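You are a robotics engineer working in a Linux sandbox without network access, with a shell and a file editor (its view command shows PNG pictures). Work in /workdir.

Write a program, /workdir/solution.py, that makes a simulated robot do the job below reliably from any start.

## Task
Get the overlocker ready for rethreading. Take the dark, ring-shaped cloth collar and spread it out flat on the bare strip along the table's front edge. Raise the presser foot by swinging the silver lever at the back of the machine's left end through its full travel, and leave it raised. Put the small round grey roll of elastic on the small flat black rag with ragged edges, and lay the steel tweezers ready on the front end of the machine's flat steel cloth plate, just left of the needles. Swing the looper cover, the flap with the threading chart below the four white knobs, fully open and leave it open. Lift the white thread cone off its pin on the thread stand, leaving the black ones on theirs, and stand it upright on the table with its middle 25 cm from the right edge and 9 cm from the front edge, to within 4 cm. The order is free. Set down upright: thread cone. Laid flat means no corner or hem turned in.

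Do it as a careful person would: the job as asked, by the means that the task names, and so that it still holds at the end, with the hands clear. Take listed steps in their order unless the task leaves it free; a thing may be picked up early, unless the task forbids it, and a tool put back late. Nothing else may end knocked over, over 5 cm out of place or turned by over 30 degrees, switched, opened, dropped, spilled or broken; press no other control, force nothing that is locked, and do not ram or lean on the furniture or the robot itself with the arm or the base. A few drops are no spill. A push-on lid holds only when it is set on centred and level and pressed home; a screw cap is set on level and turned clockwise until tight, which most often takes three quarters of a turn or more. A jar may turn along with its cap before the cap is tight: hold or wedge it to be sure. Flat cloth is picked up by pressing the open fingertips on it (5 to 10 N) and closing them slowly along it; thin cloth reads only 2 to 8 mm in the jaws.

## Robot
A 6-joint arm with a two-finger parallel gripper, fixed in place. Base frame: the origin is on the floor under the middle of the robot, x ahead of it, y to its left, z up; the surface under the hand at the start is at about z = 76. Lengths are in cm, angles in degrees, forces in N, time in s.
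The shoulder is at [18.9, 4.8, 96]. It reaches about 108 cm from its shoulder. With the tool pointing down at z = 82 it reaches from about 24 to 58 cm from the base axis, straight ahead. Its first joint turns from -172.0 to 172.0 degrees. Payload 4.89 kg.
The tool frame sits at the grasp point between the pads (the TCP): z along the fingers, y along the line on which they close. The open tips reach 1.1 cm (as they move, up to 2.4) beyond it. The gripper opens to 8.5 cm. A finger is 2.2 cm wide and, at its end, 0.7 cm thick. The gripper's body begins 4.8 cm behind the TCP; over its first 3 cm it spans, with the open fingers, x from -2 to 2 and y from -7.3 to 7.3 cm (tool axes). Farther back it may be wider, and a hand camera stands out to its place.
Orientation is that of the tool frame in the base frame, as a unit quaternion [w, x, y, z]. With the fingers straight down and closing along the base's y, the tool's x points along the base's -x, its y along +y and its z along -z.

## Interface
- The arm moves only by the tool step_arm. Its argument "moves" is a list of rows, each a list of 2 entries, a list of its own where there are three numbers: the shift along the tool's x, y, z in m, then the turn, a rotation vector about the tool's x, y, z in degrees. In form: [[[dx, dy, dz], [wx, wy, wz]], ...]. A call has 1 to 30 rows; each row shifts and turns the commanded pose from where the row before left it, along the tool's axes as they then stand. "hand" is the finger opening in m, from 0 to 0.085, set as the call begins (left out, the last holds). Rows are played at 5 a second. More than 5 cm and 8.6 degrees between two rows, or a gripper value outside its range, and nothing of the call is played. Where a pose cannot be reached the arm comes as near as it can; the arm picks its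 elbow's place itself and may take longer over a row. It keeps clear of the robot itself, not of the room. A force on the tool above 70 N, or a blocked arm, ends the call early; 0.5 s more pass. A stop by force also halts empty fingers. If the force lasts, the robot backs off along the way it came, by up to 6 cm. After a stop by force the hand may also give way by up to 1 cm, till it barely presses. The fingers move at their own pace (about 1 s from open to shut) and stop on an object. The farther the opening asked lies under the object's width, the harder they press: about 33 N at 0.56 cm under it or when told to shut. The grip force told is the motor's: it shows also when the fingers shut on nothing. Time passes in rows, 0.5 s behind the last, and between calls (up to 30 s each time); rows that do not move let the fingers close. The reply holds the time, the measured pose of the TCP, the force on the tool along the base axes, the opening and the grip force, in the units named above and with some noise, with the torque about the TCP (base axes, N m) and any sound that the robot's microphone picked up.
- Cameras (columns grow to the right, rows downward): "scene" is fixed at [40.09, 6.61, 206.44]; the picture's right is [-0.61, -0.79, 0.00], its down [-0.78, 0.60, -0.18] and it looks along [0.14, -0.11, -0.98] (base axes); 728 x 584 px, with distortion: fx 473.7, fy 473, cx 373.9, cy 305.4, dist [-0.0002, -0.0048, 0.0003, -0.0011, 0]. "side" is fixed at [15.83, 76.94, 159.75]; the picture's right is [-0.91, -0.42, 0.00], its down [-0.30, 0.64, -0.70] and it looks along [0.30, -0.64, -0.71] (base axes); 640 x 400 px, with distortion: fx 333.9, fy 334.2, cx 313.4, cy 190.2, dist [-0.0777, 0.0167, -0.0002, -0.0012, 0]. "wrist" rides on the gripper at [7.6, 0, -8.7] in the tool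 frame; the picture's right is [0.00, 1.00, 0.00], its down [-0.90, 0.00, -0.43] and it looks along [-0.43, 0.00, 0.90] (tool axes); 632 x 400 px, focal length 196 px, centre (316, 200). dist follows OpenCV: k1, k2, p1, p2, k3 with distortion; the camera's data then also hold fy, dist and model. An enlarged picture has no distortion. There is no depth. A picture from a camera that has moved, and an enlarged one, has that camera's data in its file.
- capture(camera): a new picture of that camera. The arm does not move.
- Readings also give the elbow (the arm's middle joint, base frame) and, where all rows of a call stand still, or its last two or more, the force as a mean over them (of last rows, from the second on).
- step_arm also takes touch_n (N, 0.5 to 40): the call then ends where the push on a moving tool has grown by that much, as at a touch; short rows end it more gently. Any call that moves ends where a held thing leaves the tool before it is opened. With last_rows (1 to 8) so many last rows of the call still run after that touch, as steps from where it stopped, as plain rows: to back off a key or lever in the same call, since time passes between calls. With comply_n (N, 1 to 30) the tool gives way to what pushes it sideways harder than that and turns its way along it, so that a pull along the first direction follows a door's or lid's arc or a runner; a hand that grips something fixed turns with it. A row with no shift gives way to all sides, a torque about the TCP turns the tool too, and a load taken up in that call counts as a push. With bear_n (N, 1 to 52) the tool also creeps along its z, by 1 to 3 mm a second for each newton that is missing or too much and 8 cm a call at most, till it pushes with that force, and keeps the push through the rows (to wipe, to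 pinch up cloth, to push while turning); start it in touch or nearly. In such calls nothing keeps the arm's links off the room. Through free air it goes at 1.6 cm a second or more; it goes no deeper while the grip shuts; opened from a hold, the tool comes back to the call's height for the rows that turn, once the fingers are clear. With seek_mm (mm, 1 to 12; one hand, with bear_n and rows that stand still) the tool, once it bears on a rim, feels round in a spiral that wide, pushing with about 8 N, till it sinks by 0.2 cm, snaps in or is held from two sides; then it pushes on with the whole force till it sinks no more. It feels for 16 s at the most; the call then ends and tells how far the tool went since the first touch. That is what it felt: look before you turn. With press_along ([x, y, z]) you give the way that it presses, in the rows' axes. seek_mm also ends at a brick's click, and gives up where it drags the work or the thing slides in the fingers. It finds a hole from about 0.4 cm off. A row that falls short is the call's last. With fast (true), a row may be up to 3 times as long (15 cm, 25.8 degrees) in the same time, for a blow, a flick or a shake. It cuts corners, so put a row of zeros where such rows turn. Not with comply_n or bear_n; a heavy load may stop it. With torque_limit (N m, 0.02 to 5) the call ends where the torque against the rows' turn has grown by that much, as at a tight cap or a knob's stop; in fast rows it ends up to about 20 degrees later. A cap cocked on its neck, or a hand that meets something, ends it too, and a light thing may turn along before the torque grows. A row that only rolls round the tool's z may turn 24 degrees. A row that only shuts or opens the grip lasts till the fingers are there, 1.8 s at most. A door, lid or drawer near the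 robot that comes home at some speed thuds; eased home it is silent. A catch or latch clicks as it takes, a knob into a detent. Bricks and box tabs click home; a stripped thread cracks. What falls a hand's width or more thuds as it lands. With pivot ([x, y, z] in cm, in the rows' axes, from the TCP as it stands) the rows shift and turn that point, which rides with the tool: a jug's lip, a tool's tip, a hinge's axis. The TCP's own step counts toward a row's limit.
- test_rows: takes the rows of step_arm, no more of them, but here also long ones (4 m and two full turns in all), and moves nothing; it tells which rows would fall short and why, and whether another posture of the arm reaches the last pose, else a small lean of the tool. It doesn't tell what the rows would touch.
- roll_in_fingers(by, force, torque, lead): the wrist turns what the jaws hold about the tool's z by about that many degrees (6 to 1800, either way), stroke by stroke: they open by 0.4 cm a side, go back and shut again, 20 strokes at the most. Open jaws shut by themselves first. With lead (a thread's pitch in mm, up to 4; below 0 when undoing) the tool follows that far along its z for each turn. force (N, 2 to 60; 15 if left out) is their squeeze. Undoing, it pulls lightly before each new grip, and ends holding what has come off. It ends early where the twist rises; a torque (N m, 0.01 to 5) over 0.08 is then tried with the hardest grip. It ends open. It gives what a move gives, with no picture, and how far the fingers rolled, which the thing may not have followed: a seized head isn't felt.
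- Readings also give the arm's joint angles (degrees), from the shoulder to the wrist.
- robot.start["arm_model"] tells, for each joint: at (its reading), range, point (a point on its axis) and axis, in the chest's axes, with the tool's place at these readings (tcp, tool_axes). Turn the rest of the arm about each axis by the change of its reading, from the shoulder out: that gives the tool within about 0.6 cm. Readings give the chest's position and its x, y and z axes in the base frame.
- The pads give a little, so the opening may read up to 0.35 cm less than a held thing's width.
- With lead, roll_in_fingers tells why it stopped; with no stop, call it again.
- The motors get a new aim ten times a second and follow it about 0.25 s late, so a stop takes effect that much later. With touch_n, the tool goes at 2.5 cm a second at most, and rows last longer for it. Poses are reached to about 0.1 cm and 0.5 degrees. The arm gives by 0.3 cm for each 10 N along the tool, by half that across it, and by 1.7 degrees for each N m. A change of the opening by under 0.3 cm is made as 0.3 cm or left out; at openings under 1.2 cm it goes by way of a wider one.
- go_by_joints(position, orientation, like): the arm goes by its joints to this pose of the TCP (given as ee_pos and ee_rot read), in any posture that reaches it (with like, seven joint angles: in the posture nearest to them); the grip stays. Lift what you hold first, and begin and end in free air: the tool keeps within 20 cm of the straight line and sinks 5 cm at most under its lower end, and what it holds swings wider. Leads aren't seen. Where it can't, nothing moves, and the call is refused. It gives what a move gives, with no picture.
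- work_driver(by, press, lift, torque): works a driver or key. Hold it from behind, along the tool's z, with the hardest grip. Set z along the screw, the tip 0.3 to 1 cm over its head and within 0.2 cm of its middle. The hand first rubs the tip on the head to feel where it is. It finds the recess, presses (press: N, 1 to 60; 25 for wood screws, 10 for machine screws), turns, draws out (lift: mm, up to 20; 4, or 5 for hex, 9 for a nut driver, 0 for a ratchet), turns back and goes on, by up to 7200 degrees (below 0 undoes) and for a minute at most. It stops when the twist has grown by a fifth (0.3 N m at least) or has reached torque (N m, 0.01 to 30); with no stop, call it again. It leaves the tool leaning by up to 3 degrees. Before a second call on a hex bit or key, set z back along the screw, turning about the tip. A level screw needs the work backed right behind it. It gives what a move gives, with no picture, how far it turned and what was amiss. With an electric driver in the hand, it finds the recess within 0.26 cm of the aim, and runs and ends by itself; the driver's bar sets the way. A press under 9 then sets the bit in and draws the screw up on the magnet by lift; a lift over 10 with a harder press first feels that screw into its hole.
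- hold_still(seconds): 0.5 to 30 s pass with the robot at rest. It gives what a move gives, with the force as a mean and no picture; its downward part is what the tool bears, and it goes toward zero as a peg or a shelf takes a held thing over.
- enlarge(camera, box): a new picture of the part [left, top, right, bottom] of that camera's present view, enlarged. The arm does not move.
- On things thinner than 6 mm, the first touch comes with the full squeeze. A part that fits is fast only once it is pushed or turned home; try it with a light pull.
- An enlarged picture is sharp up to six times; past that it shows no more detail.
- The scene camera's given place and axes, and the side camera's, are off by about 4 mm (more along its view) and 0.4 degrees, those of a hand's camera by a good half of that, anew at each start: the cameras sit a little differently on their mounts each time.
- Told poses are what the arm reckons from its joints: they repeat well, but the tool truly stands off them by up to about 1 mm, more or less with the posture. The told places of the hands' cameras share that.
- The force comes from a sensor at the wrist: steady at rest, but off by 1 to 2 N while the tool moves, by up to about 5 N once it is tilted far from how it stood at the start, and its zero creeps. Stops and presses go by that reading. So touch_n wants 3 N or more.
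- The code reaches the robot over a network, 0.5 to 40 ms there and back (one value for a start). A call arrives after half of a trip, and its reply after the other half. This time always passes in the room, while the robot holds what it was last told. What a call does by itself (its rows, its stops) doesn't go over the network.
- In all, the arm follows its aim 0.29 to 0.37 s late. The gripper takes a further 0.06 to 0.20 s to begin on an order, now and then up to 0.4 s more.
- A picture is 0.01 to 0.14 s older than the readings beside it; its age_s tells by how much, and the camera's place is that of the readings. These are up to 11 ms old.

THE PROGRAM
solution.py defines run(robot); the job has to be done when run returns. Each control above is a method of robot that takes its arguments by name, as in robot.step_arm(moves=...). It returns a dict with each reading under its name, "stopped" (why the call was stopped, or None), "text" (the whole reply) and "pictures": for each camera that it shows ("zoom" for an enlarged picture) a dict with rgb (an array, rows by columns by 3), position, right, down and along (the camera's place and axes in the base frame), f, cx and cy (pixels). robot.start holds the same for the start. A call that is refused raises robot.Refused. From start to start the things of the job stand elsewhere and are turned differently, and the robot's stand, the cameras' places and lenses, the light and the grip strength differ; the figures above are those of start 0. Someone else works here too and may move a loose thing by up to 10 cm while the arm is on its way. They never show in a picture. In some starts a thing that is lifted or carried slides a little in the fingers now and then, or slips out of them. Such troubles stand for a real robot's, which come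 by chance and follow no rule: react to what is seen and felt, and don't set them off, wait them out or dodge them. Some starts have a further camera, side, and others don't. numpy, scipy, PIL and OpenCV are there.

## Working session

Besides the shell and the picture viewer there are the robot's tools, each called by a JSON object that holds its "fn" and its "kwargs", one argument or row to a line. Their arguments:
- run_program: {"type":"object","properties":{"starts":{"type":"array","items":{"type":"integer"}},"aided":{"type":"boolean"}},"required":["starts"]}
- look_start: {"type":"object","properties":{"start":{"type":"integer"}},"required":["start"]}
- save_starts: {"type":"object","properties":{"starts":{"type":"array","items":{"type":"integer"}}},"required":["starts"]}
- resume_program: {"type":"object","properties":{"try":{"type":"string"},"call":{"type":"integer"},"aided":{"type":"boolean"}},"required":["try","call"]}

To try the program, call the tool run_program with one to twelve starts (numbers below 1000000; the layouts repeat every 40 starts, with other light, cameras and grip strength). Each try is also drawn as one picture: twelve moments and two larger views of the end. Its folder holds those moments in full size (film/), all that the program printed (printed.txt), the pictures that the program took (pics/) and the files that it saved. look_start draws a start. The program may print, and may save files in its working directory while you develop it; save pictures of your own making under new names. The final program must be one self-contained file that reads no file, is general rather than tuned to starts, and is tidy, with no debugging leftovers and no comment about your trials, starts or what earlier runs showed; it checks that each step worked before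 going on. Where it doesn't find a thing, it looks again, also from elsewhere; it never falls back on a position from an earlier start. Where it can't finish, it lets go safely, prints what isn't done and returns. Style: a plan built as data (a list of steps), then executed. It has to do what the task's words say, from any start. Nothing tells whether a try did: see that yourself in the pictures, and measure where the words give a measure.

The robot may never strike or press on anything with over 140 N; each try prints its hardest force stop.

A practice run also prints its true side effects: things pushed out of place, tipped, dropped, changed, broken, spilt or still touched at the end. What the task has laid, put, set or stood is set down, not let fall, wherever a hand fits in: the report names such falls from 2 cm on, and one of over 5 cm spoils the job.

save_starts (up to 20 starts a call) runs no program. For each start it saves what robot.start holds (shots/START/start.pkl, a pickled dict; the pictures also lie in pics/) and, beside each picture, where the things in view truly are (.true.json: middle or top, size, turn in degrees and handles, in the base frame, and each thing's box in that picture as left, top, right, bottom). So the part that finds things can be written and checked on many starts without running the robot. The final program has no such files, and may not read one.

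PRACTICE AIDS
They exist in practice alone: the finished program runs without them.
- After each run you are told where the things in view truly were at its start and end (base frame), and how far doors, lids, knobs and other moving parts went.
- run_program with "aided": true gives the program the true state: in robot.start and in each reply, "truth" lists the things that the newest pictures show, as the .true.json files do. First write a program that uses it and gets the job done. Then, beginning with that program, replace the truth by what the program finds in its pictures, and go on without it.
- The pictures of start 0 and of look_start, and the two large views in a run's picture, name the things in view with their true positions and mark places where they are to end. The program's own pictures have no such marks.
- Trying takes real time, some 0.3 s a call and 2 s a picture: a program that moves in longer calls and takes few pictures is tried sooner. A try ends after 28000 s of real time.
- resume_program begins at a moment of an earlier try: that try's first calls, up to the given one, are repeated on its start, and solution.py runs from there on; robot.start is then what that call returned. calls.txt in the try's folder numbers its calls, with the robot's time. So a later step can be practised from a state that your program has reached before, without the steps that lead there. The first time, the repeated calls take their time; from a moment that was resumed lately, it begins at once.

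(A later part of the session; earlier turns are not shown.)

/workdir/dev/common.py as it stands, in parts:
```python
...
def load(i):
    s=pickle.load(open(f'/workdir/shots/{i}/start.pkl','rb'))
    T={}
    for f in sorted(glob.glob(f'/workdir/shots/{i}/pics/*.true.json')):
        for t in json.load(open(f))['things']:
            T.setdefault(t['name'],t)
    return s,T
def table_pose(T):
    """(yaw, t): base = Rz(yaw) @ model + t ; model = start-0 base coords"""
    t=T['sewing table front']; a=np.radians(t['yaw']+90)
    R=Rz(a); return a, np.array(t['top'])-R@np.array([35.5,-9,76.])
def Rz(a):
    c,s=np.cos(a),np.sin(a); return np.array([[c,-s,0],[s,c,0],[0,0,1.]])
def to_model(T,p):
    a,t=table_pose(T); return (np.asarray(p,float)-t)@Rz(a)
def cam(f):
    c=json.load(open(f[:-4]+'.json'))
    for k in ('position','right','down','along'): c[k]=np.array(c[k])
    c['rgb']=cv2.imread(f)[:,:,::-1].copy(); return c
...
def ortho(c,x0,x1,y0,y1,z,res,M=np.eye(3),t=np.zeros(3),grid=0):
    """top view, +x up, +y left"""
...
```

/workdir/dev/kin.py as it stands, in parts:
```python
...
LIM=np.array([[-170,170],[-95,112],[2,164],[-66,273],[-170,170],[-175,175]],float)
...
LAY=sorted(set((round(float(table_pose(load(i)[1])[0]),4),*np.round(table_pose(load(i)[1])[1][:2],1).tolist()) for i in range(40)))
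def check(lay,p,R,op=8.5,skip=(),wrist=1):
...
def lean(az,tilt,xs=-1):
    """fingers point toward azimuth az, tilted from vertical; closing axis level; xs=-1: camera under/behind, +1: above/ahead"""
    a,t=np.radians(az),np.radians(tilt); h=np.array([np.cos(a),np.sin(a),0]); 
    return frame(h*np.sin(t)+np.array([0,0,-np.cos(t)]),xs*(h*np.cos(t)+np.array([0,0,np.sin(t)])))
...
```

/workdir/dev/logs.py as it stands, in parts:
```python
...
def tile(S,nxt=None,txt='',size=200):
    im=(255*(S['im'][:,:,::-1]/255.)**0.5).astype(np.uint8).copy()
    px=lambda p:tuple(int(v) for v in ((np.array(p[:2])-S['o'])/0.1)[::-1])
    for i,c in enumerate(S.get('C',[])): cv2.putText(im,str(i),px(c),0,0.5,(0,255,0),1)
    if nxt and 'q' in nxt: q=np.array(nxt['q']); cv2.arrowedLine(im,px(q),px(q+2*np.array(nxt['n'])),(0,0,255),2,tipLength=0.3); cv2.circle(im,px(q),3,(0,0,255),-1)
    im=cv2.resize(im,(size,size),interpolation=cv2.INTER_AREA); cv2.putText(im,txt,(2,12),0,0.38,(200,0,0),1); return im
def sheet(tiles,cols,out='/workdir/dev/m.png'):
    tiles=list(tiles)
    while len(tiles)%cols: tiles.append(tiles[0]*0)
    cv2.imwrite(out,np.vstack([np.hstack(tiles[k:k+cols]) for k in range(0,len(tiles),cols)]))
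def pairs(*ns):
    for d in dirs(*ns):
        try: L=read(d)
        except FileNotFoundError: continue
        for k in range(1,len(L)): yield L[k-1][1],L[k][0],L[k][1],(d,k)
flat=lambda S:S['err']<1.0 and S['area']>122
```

View /workdir/dev/m.png

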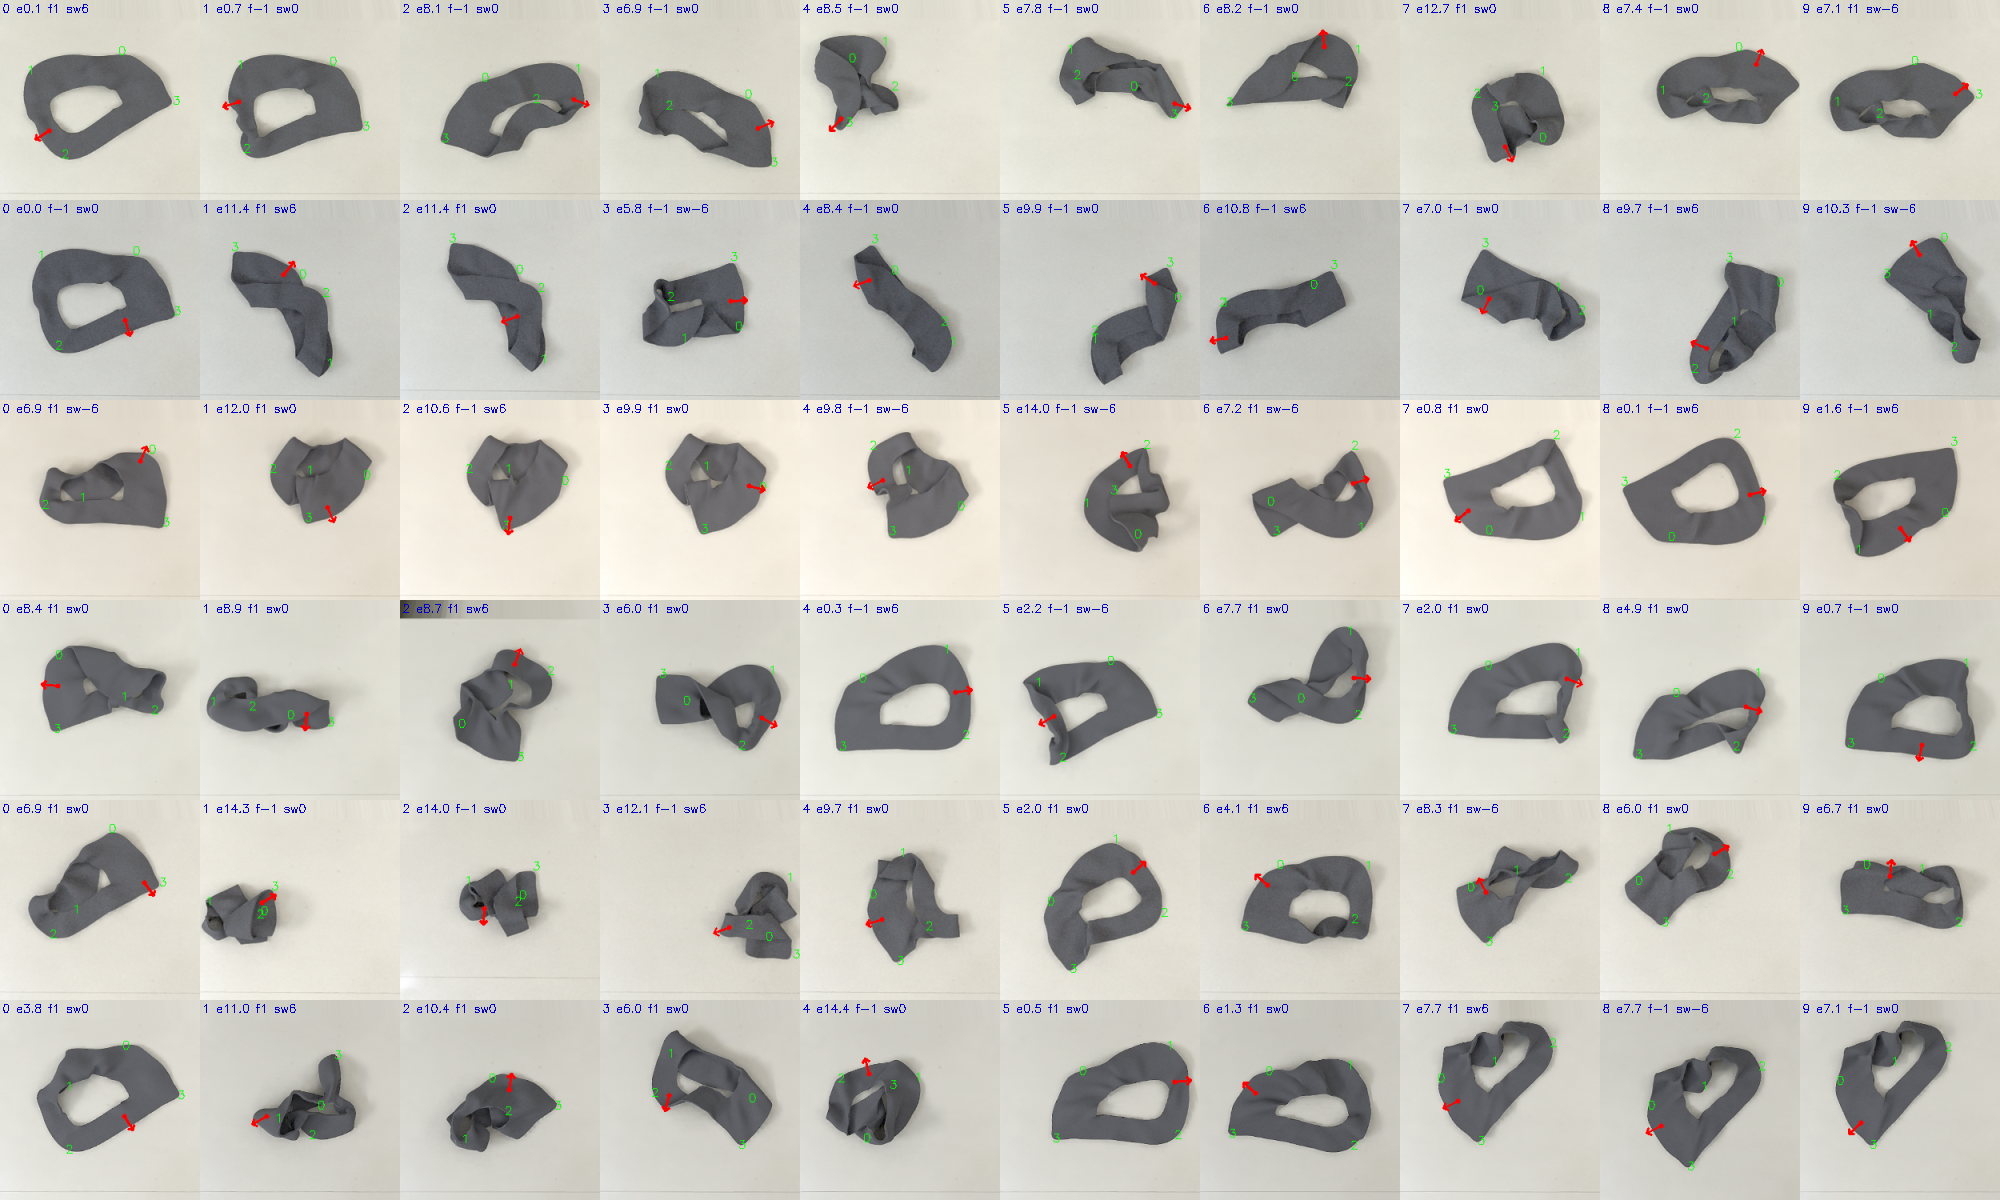

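```bash
cd /workdir/dev; python - <<'EOF'
from logs import *
P=list(pairs('020'))
print(len(P),'miss',np.mean([a['grip']<0.05 for S,a,S2,_ in P]))
def tab(P,key,f=None):
    g={}
    for S,a,S2,_ in P: g.setdefault(f(S,a) if f else a[key],[]).append((flat(S2),S2['area'],a['grip']<0.05))
    print(key,{k:'%d: F%.2f A%.0f m%.2f'%(len(v),*np.mean(v,0)) for k,v in sorted(g.items())})
tab(P,'which'); tab(P,'op'); tab(P,'inset',lambda S,a:round(a['inset']*4)/4)
for w in ('narrow','wide'):
  Q=[p for p in P if p[1]['which']==w and p[1]['grip']>0.05]; print(w)
  for k in ('op','flip','k','step','back'): tab(Q,k)
  tab(Q,'sweep',lambda S,a:abs(a['sweep'])); tab(Q,'t',lambda S,a:round(a['t']*8)/8); tab(Q,'inset',lambda S,a:round(a['inset']*4)/4); tab(Q,'grip',lambda S,a:round(a['grip']*10)/10)
T=[]
for S,a,S2,i in P:
    if flat(S2) and not flat(S): T+=[tile(S,a,'%s f%s sw%s'%(a['which'],a['flip'],a['sweep'])),tile(S2,None,'e%.1f A%.0f top%.1f'%(S2['err'],S2['area'],S2['top']))]
sheet(T,10)
EOF
```

```text
420 miss 0.14285714285714285
which {'any': '174: F0.02 A93 m0.10', 'narrow': '86: F0.24 A116 m0.00', 'wide': '160: F0.03 A95 m0.26'}
op {2.0: '156: F0.07 A98 m0.14', 2.4: '131: F0.08 A98 m0.22', 3.0: '133: F0.06 A99 m0.07'}
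inset {1.0: '20: F0.05 A98 m0.15', 1.25: '148: F0.08 A100 m0.13', 1.5: '149: F0.06 A97 m0.13', 1.75: '103: F0.07 A99 m0.18'}
narrow
op {2.0: '35: F0.20 A114 m0.00', 2.4: '23: F0.35 A119 m0.00', 3.0: '28: F0.21 A115 m0.00'}
flip {-1: '38: F0.08 A108 m0.00', 1: '48: F0.38 A122 m0.00'}
k {1.0: '30: F0.07 A109 m0.00', 1.3: '29: F0.31 A118 m0.00', 1.7: '27: F0.37 A122 m0.00'}
step {1.5: '42: F0.21 A111 m0.00', 3.5: '44: F0.27 A121 m0.00'}
back {0: '44: F0.23 A117 m0.00', 2: '42: F0.26 A115 m0.00'}
sweep {0: '41: F0.29 A117 m0.00', 6: '45: F0.20 A115 m0.00'}
t {0.375: '16: F0.12 A115 m0.00', 0.5: '36: F0.28 A117 m0.00', 0.625: '29: F0.28 A117 m0.00', 0.75: '5: F0.20 A109 m0.00'}
inset {1.0: '4: F0.25 A123 m0.00', 1.25: '26: F0.42 A127 m0.00', 1.5: '36: F0.17 A111 m0.00', 1.75: '20: F0.15 A110 m0.00'}
grip {0.2: '16: F0.56 A127 m0.00', 0.3: '39: F0.21 A114 m0.00', 0.4: '26: F0.15 A112 m0.00', 0.5: '5: F0.00 A116 m0.00'}
wide
op {2.0: '39: F0.03 A91 m0.00', 2.4: '31: F0.00 A92 m0.00', 3.0: '45: F0.02 A97 m0.00'}
flip {-1: '59: F0.02 A92 m0.00', 1: '56: F0.02 A95 m0.00'}
k {1.0: '34: F0.00 A87 m0.00', 1.3: '39: F0.03 A96 m0.00', 1.7: '42: F0.02 A97 m0.00'}
step {1.5: '58: F0.03 A94 m0.00', 3.5: '57: F0.00 A93 m0.00'}
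back {0: '56: F0.00 A94 m0.00', 2: '59: F0.03 A93 m0.00'}
sweep {0: '53: F0.00 A91 m0.00', 6: '62: F0.03 A96 m0.00'}
t {0.25: '26: F0.04 A101 m0.00', 0.375: '26: F0.00 A87 m0.00', 0.5: '29: F0.03 A99 m0.00', 0.625: '22: F0.00 A91 m0.00', 0.75: '12: F0.00 A83 m0.00'}
inset {1.0: '5: F0.00 A90 m0.00', 1.25: '46: F0.00 A95 m0.00', 1.5: '41: F0.02 A91 m0.00', 1.75: '23: F0.04 A95 m0.00'}
grip {0.1: '17: F0.00 A93 m0.00', 0.2: '44: F0.02 A93 m0.00', 0.3: '27: F0.00 A96 m0.00', 0.4: '23: F0.04 A91 m0.00', 0.5: '4: F0.00 A101 m0.00'}
```

View /workdir/dev/m.png

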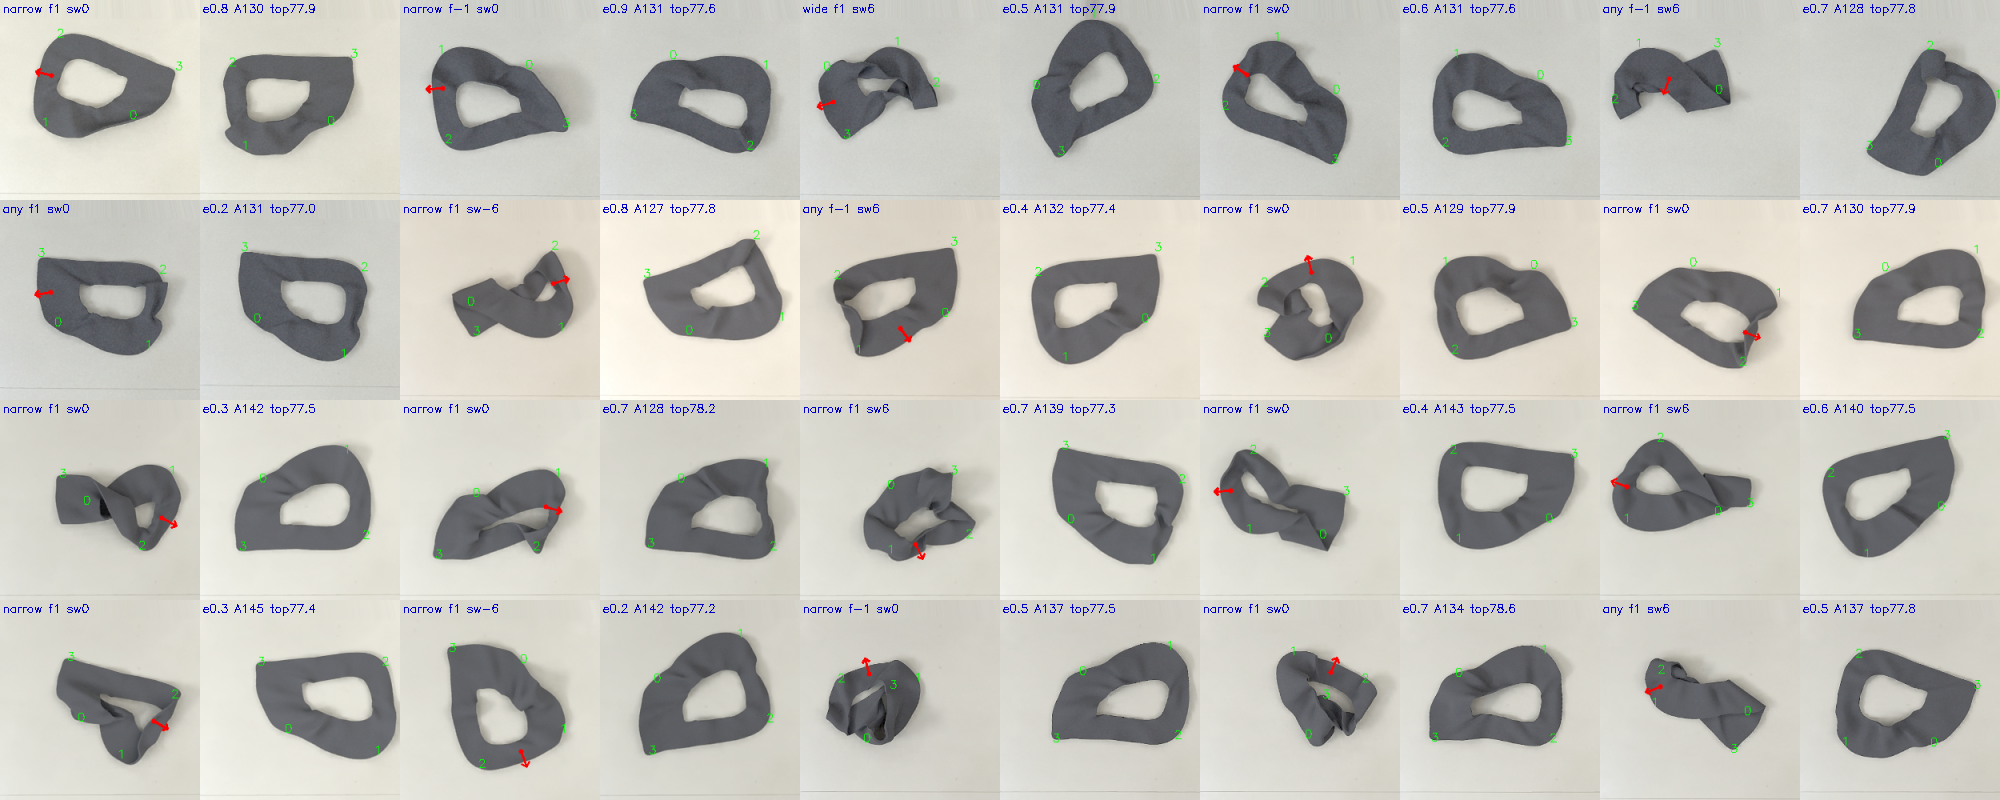

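```bash
cd /workdir/dev; python - <<'EOF'
from common import *
from logs import sheet
T=[]
for i in (0,3,5,7,12,17,25,35):
    s,tr=load(i); c=cam(f'/workdir/shots/{i}/pics/000_scene.png')
    T.append(ortho(c,-30,120,-100,100,76,0.4))
sheet(T,4)
s,tr=load(0); print(s.keys()); print({k:(v if k!='rgb' else v.shape) for k,v in s['pictures']['scene'].items()}); print({k:(v if k!='rgb' else v.shape) for k,v in s['pictures']['wrist'].items()})
for i in range(0,40,4):
    s,tr=load(i); w=s['pictures']['wrist']; c=s['pictures']['scene']; print(i,w['f'],w['rgb'].shape,'dist' in w,c['rgb'].shape,round(c['f']),c.get('dist'),s['ee_pos'],s['ee_rot'])
EOF
```

```text
dict_keys(['stopped', 'text', 'clock', 'ee_pos', 'ee_rot', 'force', 'moment', 'opening', 'grasp_force', 'joint angles', 'elbow', 'chest position', 'chest axes', 'pictures', 'arm_model'])
{'position': array([ 40.09,   6.61, 206.44]), 'right': array([-0.6078, -0.7941,  0.    ]), 'down': array([-0.7817,  0.5983, -0.1758]), 'along': array([ 0.1396, -0.1069, -0.9844]), 'f': 473.7, 'cx': 373.9, 'cy': 305.4, 'fy': 473.0, 'dist': array([-0.0002, -0.0048,  0.0003, -0.0011,  0.    ]), 'model': 'radial', 'age_s': 0.076, 'rgb': (584, 728, 3)}
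{'position': array([ 24.29, -30.92, 125.94]), 'right': array([-0.001 ,  1.    , -0.0013]), 'down': array([0.9015, 0.0015, 0.4327]), 'along': array([ 4.327e-01, -7.000e-04, -9.015e-01]), 'f': 196.0, 'cx': 316.0, 'cy': 200.0, 'age_s': 0.017, 'rgb': (400, 632, 3)}
0 196.0 (400, 632, 3) False (584, 728, 3) 474 [-0.0002 -0.0048  0.0003 -0.0011  0.    ] [31.81, -30.96, 117.28] [0.001, 0.0, 1.0, 0.0]
4 196.0 (400, 632, 3) False (584, 728, 3) 435 [-0.0002 -0.0048  0.0003 -0.0011  0.    ] [43.11, 19.86, 123.71] [0.0, 0.0, 1.0, 0.0]
8 196.0 (400, 632, 3) False (584, 728, 3) 498 [-0.0002 -0.0048  0.0003 -0.0011  0.    ] [41.16, 18.66, 120.47] [0.0, 0.0, 1.0, 0.0]
12 196.0 (400, 632, 3) False (584, 728, 3) 558 [-0.0002 -0.0048  0.0003 -0.0011  0.    ] [49.59, 21.0, 117.51] [0.0, 0.0, 1.0, 0.0]
16 196.0 (400, 632, 3) False (584, 728, 3) 638 [-0.0002 -0.0048  0.0003 -0.0011  0.    ] [42.49, 21.1, 124.43] [-0.002, 0.001, 1.0, 0.002]
20 196.0 (400, 632, 3) False (584, 728, 3) 646 [-0.0002 -0.0048  0.0003 -0.0011  0.    ] [43.69, 18.47, 114.84] [0.0, 0.0, 1.0, 0.001]
24 196.0 (400, 632, 3) False (584, 728, 3) 557 [-0.0002 -0.0048  0.0003 -0.0011  0.    ] [60.11, -12.02, 115.79] [0.0, 0.0, 1.0, 0.0]
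28 196.0 (400, 632, 3) False (584, 728, 3) 529 [-0.0002 -0.0048  0.0003 -0.0011  0.    ] [57.19, 13.18, 119.49] [0.002, 0.001, 1.0, 0.0]
32 196.0 (400, 632, 3) False (584, 728, 3) 472 [-0.0002 -0.0048  0.0003 -0.0011  0.    ] [42.82, 18.16, 118.39] [0.0, 0.0, 1.0, 0.0]
36 196.0 (400, 632, 3) False (584, 728, 3) 470 [-0.0002 -0.0048  0.0003 -0.0011  0.    ] [58.73, -1.33, 114.11] [0.0, 0.001, 1.0, 0.0]
```

View /workdir/dev/m.png

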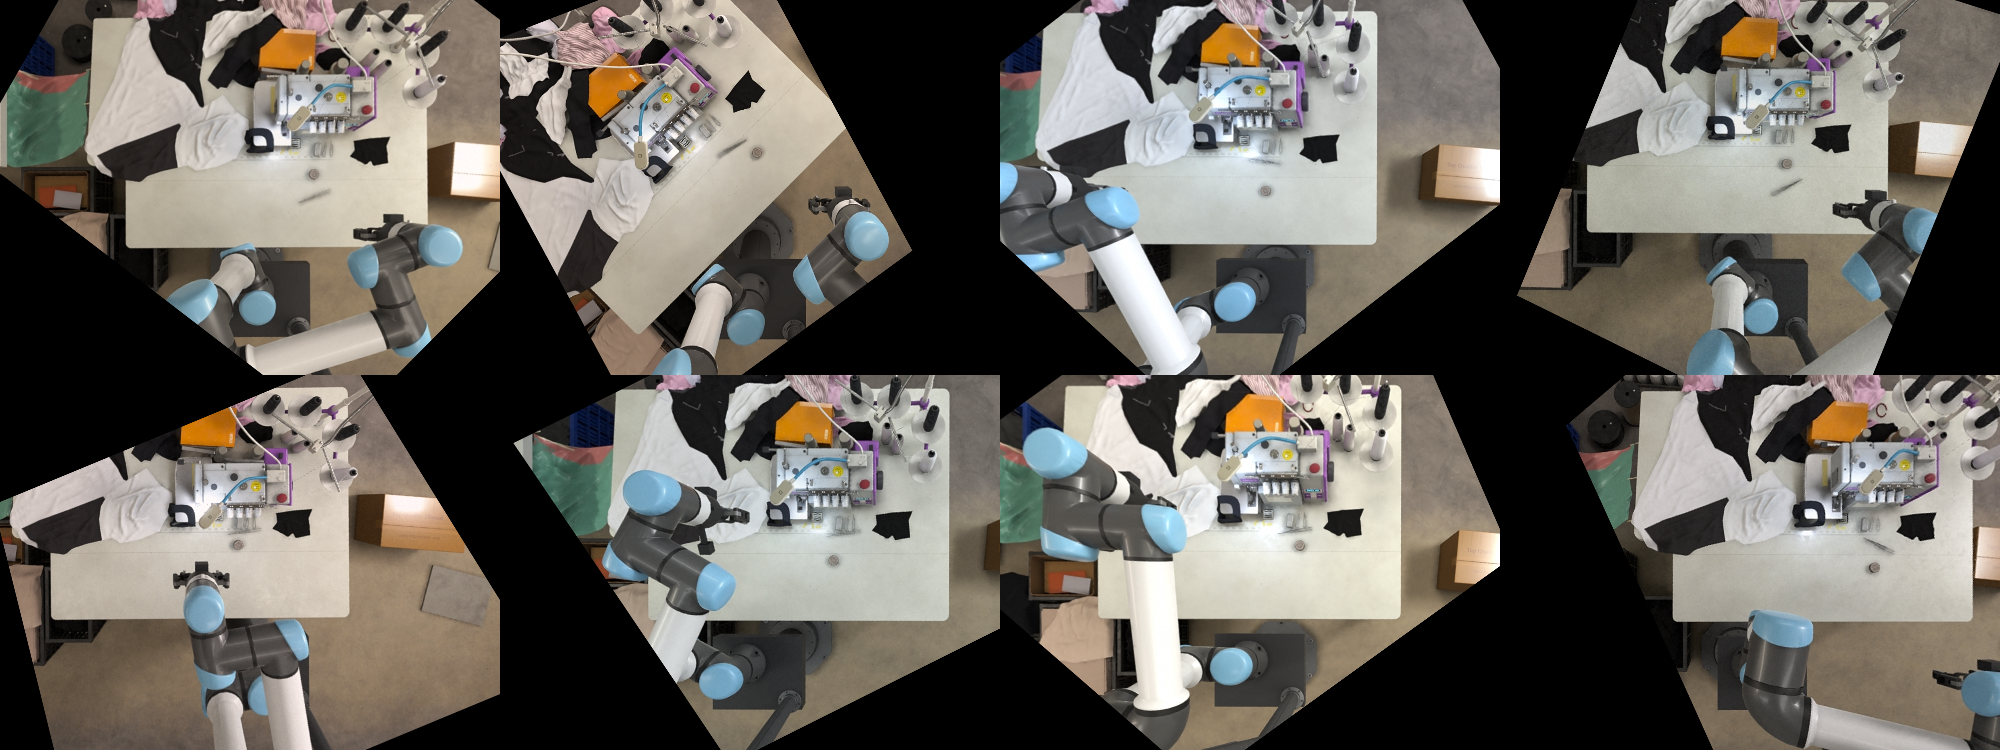

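```bash
mkdir -p /workdir/dev/src; cd /workdir/dev; cat > t_table.py <<'EOF'
from common import *
import time
from scipy.ndimage import gaussian_filter1d
def project(c,P):
    d=np.asarray(P,float)-c['position']; z=np.maximum(d@c['along'],1e-3); x=d@c['right']/z; y=d@c['down']/z
    if 'dist' in c:
        k1,k2,p1,p2,k3=c['dist']; r=x*x+y*y; g=1+k1*r+k2*r*r+k3*r**3
        x,y=x*g+2*p1*x*y+p2*(r+2*x*x), y*g+p1*(r+2*y*y)+2*p2*x*y
    return np.stack([c['cx']+c['f']*x,c['cy']+c.get('fy',c['f'])*y],-1)
def find_table(pic,z=76):
    res=0.25
    X,Y=np.meshgrid(np.arange(-50,110,res),np.arange(-130,110,res),indexing='ij')
    uv=project(pic,np.dstack([X,Y,np.full(X.shape,z)])).astype(np.float32)
    im=cv2.remap(pic['rgb'].astype(np.float32),uv,None,cv2.INTER_LINEAR,borderValue=(np.nan,)*3)
    g=cv2.GaussianBlur(np.log(im.min(2)+8),(0,0),1.2)
    gx,gy=[np.nan_to_num(v)/res for v in np.gradient(g)]
    mag=np.hypot(gx,gy); on=mag>0.15
    pts=np.c_[X[on],Y[on]]; ang=np.arctan2(gy[on],gx[on]); w=np.minimum(mag[on],0.5)
    def profile(a,keep=True):
        s=(np.cos(ang-a)>0.97)&keep
        h=np.histogram(pts[s]@[np.cos(a),np.sin(a)],np.arange(-130,130,0.1),weights=w[s])[0]
        return gaussian_filter1d(h,3)*res*res/0.1/0.5
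    at=np.arange(-130,130,0.1)[:-1]+0.05
    near=(at>8)&(at<45)
    def best(angles): return max(((h:=profile(a)*near).max(),a,at[h.argmax()]) for a in angles)
    s,a,front=best(np.radians(np.arange(-80,80,1.0))); s,a,front=best(a+np.radians(np.arange(-1,1,0.05)))
    depth=pts@[np.cos(a),np.sin(a)]-front
    h=profile(a+np.pi/2,(depth>1)&(depth<45))*(at<-10); right=at[h.argmax()]
    h2=h*(abs(at-right)>2)
    return a,front,right,s,h.max(),h2.max()
if __name__=='__main__':
  for i in range(40):
    s,T=load(i); t0=time.time(); a,f,r,s1,s2,s3=find_table(s['pictures']['scene']); A,t=table_pose(T)
    p=Rz(a)@[f+45,r+55,76]; e=to_model(T,p)-[67,-15,76]; p=Rz(a)@[f,r,76]; e2=to_model(T,p)-[22,-70,76]
    print(i,'yaw %.2f'%np.degrees(a-A),'corner',np.round(e2[:2],1),'machine',np.round(e[:2],1),'%.0f %.0f %.0f'%(s1,s2,s3),end=' | ' if i%2==0 else '\n')
  print(time.time()-t0)
EOF
python t_table.py
```

```text
0 yaw 0.30 corner [-0.4 -0.9] machine [-0.7 -0.7] 76 33 5 | 1 yaw -0.05 corner [-0.3  0.5] machine [-0.3  0.5] 68 41 3
2 yaw -0.25 corner [-1.   0.4] machine [-0.7  0.2] 64 38 3 | 3 yaw -0.05 corner [-0.3  0.7] machine [-0.3  0.6] 102 22 4
4 yaw 0.05 corner [ 0.6 -0.6] machine [ 0.5 -0.5] 104 28 4 | 5 yaw -0.25 corner [ 0.2 -0.4] machine [ 0.5 -0.6] 88 37 12
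6 yaw -0.25 corner [-0.3  1.3] machine [-0.   1.1] 81 33 3 | 7 yaw -0.35 corner [-0.5  0.1] machine [-0.1 -0.2] 101 27 4
8 yaw -0.25 corner [0.5 0.9] machine [0.7 0.7] 92 37 12 | 9 yaw -0.25 corner [-0.9 29.2] machine [-0.6 29. ] 88 4 3
10 yaw 0.20 corner [-0.3  0.4] machine [-0.5  0.6] 89 38 12 | 11 yaw 0.00 corner [-0.1 -0.3] machine [-0.1 -0.3] 88 38 12
12 yaw 0.50 corner [1.3 0.4] machine [0.8 0.7] 88 39 10 | 13 yaw -0.35 corner [-0.1  1.8] machine [0.2 1.5] 83 26 3
14 yaw 0.00 corner [-0.6  0.8] machine [-0.6  0.8] 86 38 10 | 15 yaw 0.10 corner [-0.2  1. ] machine [-0.3  1.1] 59 31 4
16 yaw 0.20 corner [-0.7  0.4] machine [-0.9  0.6] 92 31 3 | 17 yaw -0.25 corner [-0.3  0.7] machine [-0.1  0.5] 87 38 12
18 yaw 0.05 corner [0.6 1.2] machine [0.6 1.2] 63 39 11 | 19 yaw 0.25 corner [-0.7  2.1] machine [-1.   2.3] 89 38 12
20 yaw 0.25 corner [1.3 0.5] machine [1.1 0.6] 90 39 3 | 21 yaw 0.10 corner [0.  0.7] machine [-0.1  0.8] 97 38 12
22 yaw -0.30 corner [-0.  -0.1] machine [ 0.3 -0.3] 108 36 5 | 23 yaw -0.15 corner [0.3 0.4] machine [0.4 0.3] 92 37 8
24 yaw 0.35 corner [1.4 1.2] machine [1.1 1.5] 103 32 5 | 25 yaw -0.20 corner [ 0.4 -0.1] machine [ 0.6 -0.3] 89 38 12
26 yaw -0.15 corner [-0.4 -0.3] machine [-0.3 -0.4] 81 35 4 | 27 yaw -0.10 corner [-0.2 -0.6] machine [-0.1 -0.7] 62 24 5
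28 yaw 0.00 corner [0.4 1.2] machine [0.4 1.2] 89 37 10 | 29 yaw -0.20 corner [0.4 0.8] machine [0.6 0.6] 91 38 11
30 yaw -0.05 corner [0.  0.5] machine [0.1 0.5] 104 9 4 | 31 yaw 0.25 corner [ 0.7 -0.1] machine [0.4 0.1] 88 23 3
32 yaw 0.05 corner [-0.6 -0.2] machine [-0.7 -0.2] 88 37 11 | 33 yaw 0.15 corner [0.7 1. ] machine [0.6 1.1] 106 7 5
34 yaw -0.05 corner [0.5 0.7] machine [0.5 0.7] 67 39 3 | 35 yaw 0.00 corner [-0.5  1.1] machine [-0.5  1.1] 79 39 4
36 yaw -0.10 corner [-0.3  1.3] machine [-0.2  1.2] 90 16 4 | 37 yaw 0.05 corner [0.  0.3] machine [-0.   0.3] 96 10 5
38 yaw 0.05 corner [0.5 1.5] machine [0.4 1.5] 89 24 5 | 39 yaw 0.20 corner [0.1 0.5] machine [-0.1  0.7] 102 22 4
0.6201865673065186
```

```bash
cd /workdir/dev; python - <<'EOF'
from common import *
from logs import sheet
T=[]
for i in (8,27,10,13):
    c=cam(f'/workdir/shots/{i}/pics/000_wrist.png'); s,_=load(i); T.append(s['pictures']['wrist']['rgb'][:,:,::-1])
sheet(T,2)
EOF
```

```text
(no output)
```

View /workdir/dev/m.png

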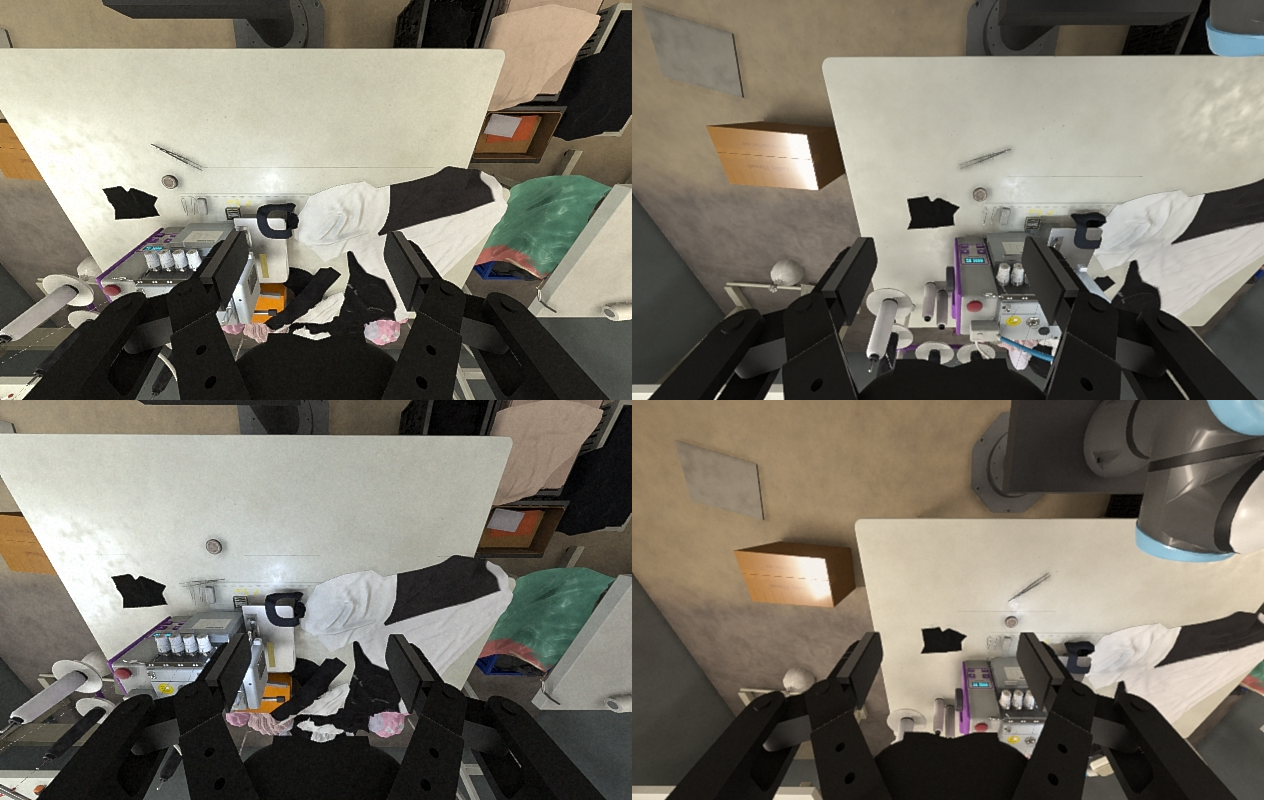

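```bash
cd /workdir/dev; cat > k2.py <<'EOF'
from kin import *
G=np.array([78.2,-57.4,100.])
def path(lay,way,op=5,skip=('cone','pin')):
    m=(99,''); cl=(99,''); hc=(99,''); qs=[]
    for (p,a,t),(p2,a2,t2) in zip(way,way[1:]):
        for f in np.linspace(0,1,6):
            q,c,h=check(lay,np.array(p)*(1-f)+np.array(p2)*f,lean(a+(a2-a)*f,t+(t2-t)*f),op,skip)
            if q is None: return (-99,'reach'),cl,hc
            L=LIM.copy(); L[2]=[12,159]; L[3,1]=262; L[4]=[12,160]
            mm=np.minimum(q-L[:,0],L[:,1]-q); m=min(m,(round(float(mm.min())),'J%d'%(mm.argmin()+1))); cl=min(cl,c); hc=min(hc,h)
    return m,cl,hc
def pick(az,t):
    z=lean(az,t)[:,2]
    return [(G-z*12,az,t),(G,az,t),(G+[0,0,15.8],az,t),(G+[-2,-1.5,15.8],az,t),(G+[-4,-2.5,12],az,t),(G+[-7,-2.5,8],az-8,t),(G+[-12,-2,6.5],-55,t),(G+[-16,-6,4],-55,t)]
def place(az,t):
    g=np.array([31,-45,84.]); return [(G+[-16,-6,4],-55,t),([52,-58,92],(-55+az)/2,t),([42,-52,87],az,t),(g,az,t),(g-lean(az,t)[:,2]*6,az,t),(g-lean(az,t)[:,2]*6+[0,0,10],az,t)]
if __name__=='__main__':
  for lay in LAY:
    a,tx,ty=lay; j=(np.array([6,0,0])-[tx,ty,0])@Rz(a); print('J1',np.round(j[:2]),'yaw',round(np.degrees(a)),'dist %.0f / %.0f'%(np.hypot(*(G-j)[:2]),np.hypot(31-j[0],-45-j[1])))
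    for t in (45,55,65,73):
        ok=[(az,)+path(lay,pick(az,t)) for az in (-35,-25,-15)]
        s=' '.join('%d:%s/%.0f/%.0f'%(az,m[0],c[0],h[0]) for az,m,c,h in ok if m[0]>0)
        if not s: continue
        ok=[(az,)+path(lay,place(az,t)) for az in range(-120,121,20)]
        print('   t',t,'pick',s,'| place',' '.join('%d:%s'%(az,m[0]) for az,m,c,h in ok if m[0]>3 and c[0]>2))
EOF
python k2.py
```

```text
J1 [ 6. 20.] yaw 0 dist 106 / 70
   t 73 pick -35:3/1/-1 | place -20:5 0:5 20:5
J1 [ 6. 10.] yaw 0 dist 99 / 60
   t 45 pick -35:15/-1/-0 -25:12/1/1 -15:2/2/2 | place -120:32 -100:29 -80:23 -60:21 -40:24 -20:33 0:33 20:33 40:31 60:18 80:6
   t 55 pick -35:29/-1/-0 -25:26/1/1 -15:21/3/2 | place -120:23 -100:28 -80:20 -60:17 -40:20 -20:23 0:23 20:23 40:23 60:13
   t 65 pick -35:36/0/-1 -25:34/2/1 -15:29/4/1 | place -120:15 -100:27 -80:15 -60:15 -40:19 -20:13 0:13 20:13 40:14 60:8
   t 73 pick -35:39/1/-1 -25:36/2/0 -15:29/4/1 | place -20:5 0:5 20:5 40:6
J1 [6. 0.] yaw 0 dist 92 / 51
   t 45 pick -35:41/-1/-0 -25:40/1/1 -15:37/2/2 | place -120:27 -100:18 -80:10 -60:6 -40:9 -20:17 0:29 20:33 40:31 60:18 80:7
   t 55 pick -35:50/-1/-0 -25:49/1/1 -15:42/3/2 | place -120:20 -100:16 -80:7 -40:4 -20:14 0:23 20:23 40:23 60:13 80:4
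   t 65 pick -35:55/0/-1 -25:48/2/1 -15:36/4/1 | place -120:10 -100:17 -20:12 0:13 20:13 40:13 60:8
   t 73 pick -35:53/1/-1 -25:45/2/0 -15:32/4/1 | place -20:5 0:5 20:5 40:6 60:4
J1 [  6. -10.] yaw 0 dist 86 / 43
   t 45 pick -35:56/-1/-0 -25:56/1/1 -15:52/2/2 | place -120:18 -100:8 0:13 20:25 40:30 60:18 80:8
   t 55 pick -35:58/-1/-0 -25:57/1/1 -15:46/3/2 | place -120:16 -100:8 0:13 20:23 40:22 60:13 80:5
   t 65 pick -35:52/0/-1 -25:52/2/1 -15:40/4/1 | place -120:6 -100:8 0:13 20:13 40:13 60:8
   t 73 pick -35:48/1/-1 -25:50/2/0 -15:36/4/1 | place 0:5 20:5 40:6 60:4
J1 [  6. -20.] yaw 0 dist 81 / 35
   t 45 pick -35:54/-1/-0 -25:54/1/1 -15:54/2/2 | place -120:11 20:10 40:21 60:18 80:9
   t 55 pick -35:49/-1/-0 -25:49/1/1 -15:49/3/2 | place -120:12 20:11 40:20 60:13 80:6
   t 65 pick -35:44/0/-1 -25:43/2/1 -15:44/4/1 | place -120:5 20:13 40:13 60:7
   t 73 pick -35:42/1/-1 -25:41/2/0 -15:42/4/1 | place 20:5 40:5
J1 [  6. -30.] yaw 0 dist 77 / 29
   t 45 pick -35:46/-1/-0 -25:46/1/1 -15:46/2/2 | place -120:9 40:7 60:16 80:11
   t 55 pick -35:42/-1/-0 -25:42/1/1 -15:42/3/2 | place -120:12 40:9 60:12 80:7
   t 65 pick -35:39/0/-1 -25:37/2/1 -15:37/4/1 | place -120:5 40:10 60:7
   t 73 pick -35:37/1/-1 -25:34/2/0 -15:34/4/1 | place 40:5
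J1 [1. 5.] yaw 0 dist 99 / 58
   t 45 pick -35:13/-1/-0 -25:10/1/1 -15:3/2/2 | place -120:29 -100:29 -80:21 -60:18 -40:19 -20:26 0:33 20:33 40:33 60:21 80:10
   t 55 pick -35:28/-1/-0 -25:26/1/1 -15:21/3/2 | place -120:19 -100:27 -80:19 -60:14 -40:15 -20:22 0:23 20:23 40:23 60:16 80:6
   t 65 pick -35:35/0/-1 -25:33/2/1 -15:29/4/1 | place -120:10 -100:28 -80:15 -60:10 -40:13 -20:14 0:13 20:13 40:13 60:10
   t 73 pick -35:38/1/-1 -25:36/2/0 -15:32/4/1 | place -20:6 0:5 20:5 40:5 60:5
J1 [ 1. -5.] yaw 0 dist 93 / 50
   t 45 pick -35:38/-1/-0 -25:37/1/1 -15:35/2/2 | place -120:27 -100:19 -80:10 -60:5 -40:5 -20:11 0:22 20:33 40:33 60:22 80:11
   t 55 pick -35:47/-1/-0 -25:46/1/1 -15:44/3/2 | place -120:16 -100:18 -80:8 -20:7 0:21 20:23 40:23 60:16 80:7
   t 65 pick -35:53/0/-1 -25:52/2/1 -15:41/4/1 | place -120:6 -100:19 -80:5 -20:4 0:13 20:13 40:13 60:10 80:4
   t 73 pick -35:54/1/-1 -25:52/2/0 -15:38/4/1 | place 0:5 20:6 40:5 60:5
J1 [  1. -15.] yaw 0 dist 88 / 42
   t 45 pick -35:52/-1/-0 -25:52/1/1 -15:51/2/2 | place -120:21 -100:12 0:8 20:19 40:30 60:23 80:12
   t 55 pick -35:58/-1/-0 -25:58/1/1 -15:51/3/2 | place -120:15 -100:12 0:6 20:19 40:23 60:17 80:8
   t 65 pick -35:56/0/-1 -25:55/2/1 -15:46/4/1 | place -120:5 -100:10 0:5 20:13 40:13 60:10 80:4
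   t 73 pick -35:49/1/-1 -25:50/2/0 -15:43/4/1 | place 0:5 20:5 40:5 60:5
J1 [  4. -24.] yaw 45 dist 81 / 34
   t 45 pick -35:52/-1/-0 -25:52/1/1 -15:52/2/2 | place -120:12 20:5 40:15 60:20 80:11
   t 55 pick -35:48/-1/-0 -25:48/1/1 -15:48/3/2 | place -120:14 -100:4 20:5 40:17 60:14 80:7
   t 65 pick -35:45/0/-1 -25:43/2/1 -15:43/4/1 | place -120:5 -100:5 20:7 40:13 60:8 80:4
   t 73 pick -35:42/1/-1 -25:40/2/0 -15:41/4/1 | place 20:5 40:5 60:4
J1 [4. 6.] yaw 45 dist 97 / 57
   t 45 pick -35:23/-1/-0 -25:21/1/1 -15:16/2/2 | place -120:30 -100:26 -80:19 -60:16 -40:18 -20:26 0:33 20:33 40:32 60:19 80:8
   t 55 pick -35:35/-1/-0 -25:33/1/1 -15:29/3/2 | place -120:21 -100:24 -80:16 -60:12 -40:14 -20:23 0:23 20:23 40:23 60:14 80:5
   t 65 pick -35:42/0/-1 -25:40/2/1 -15:35/4/1 | place -120:11 -100:24 -80:11 -60:9 -40:12 -20:13 0:13 20:13 40:13 60:9
   t 73 pick -35:44/1/-1 -25:42/2/0 -15:31/4/1 | place -20:5 0:5 20:5 40:6 60:4
```

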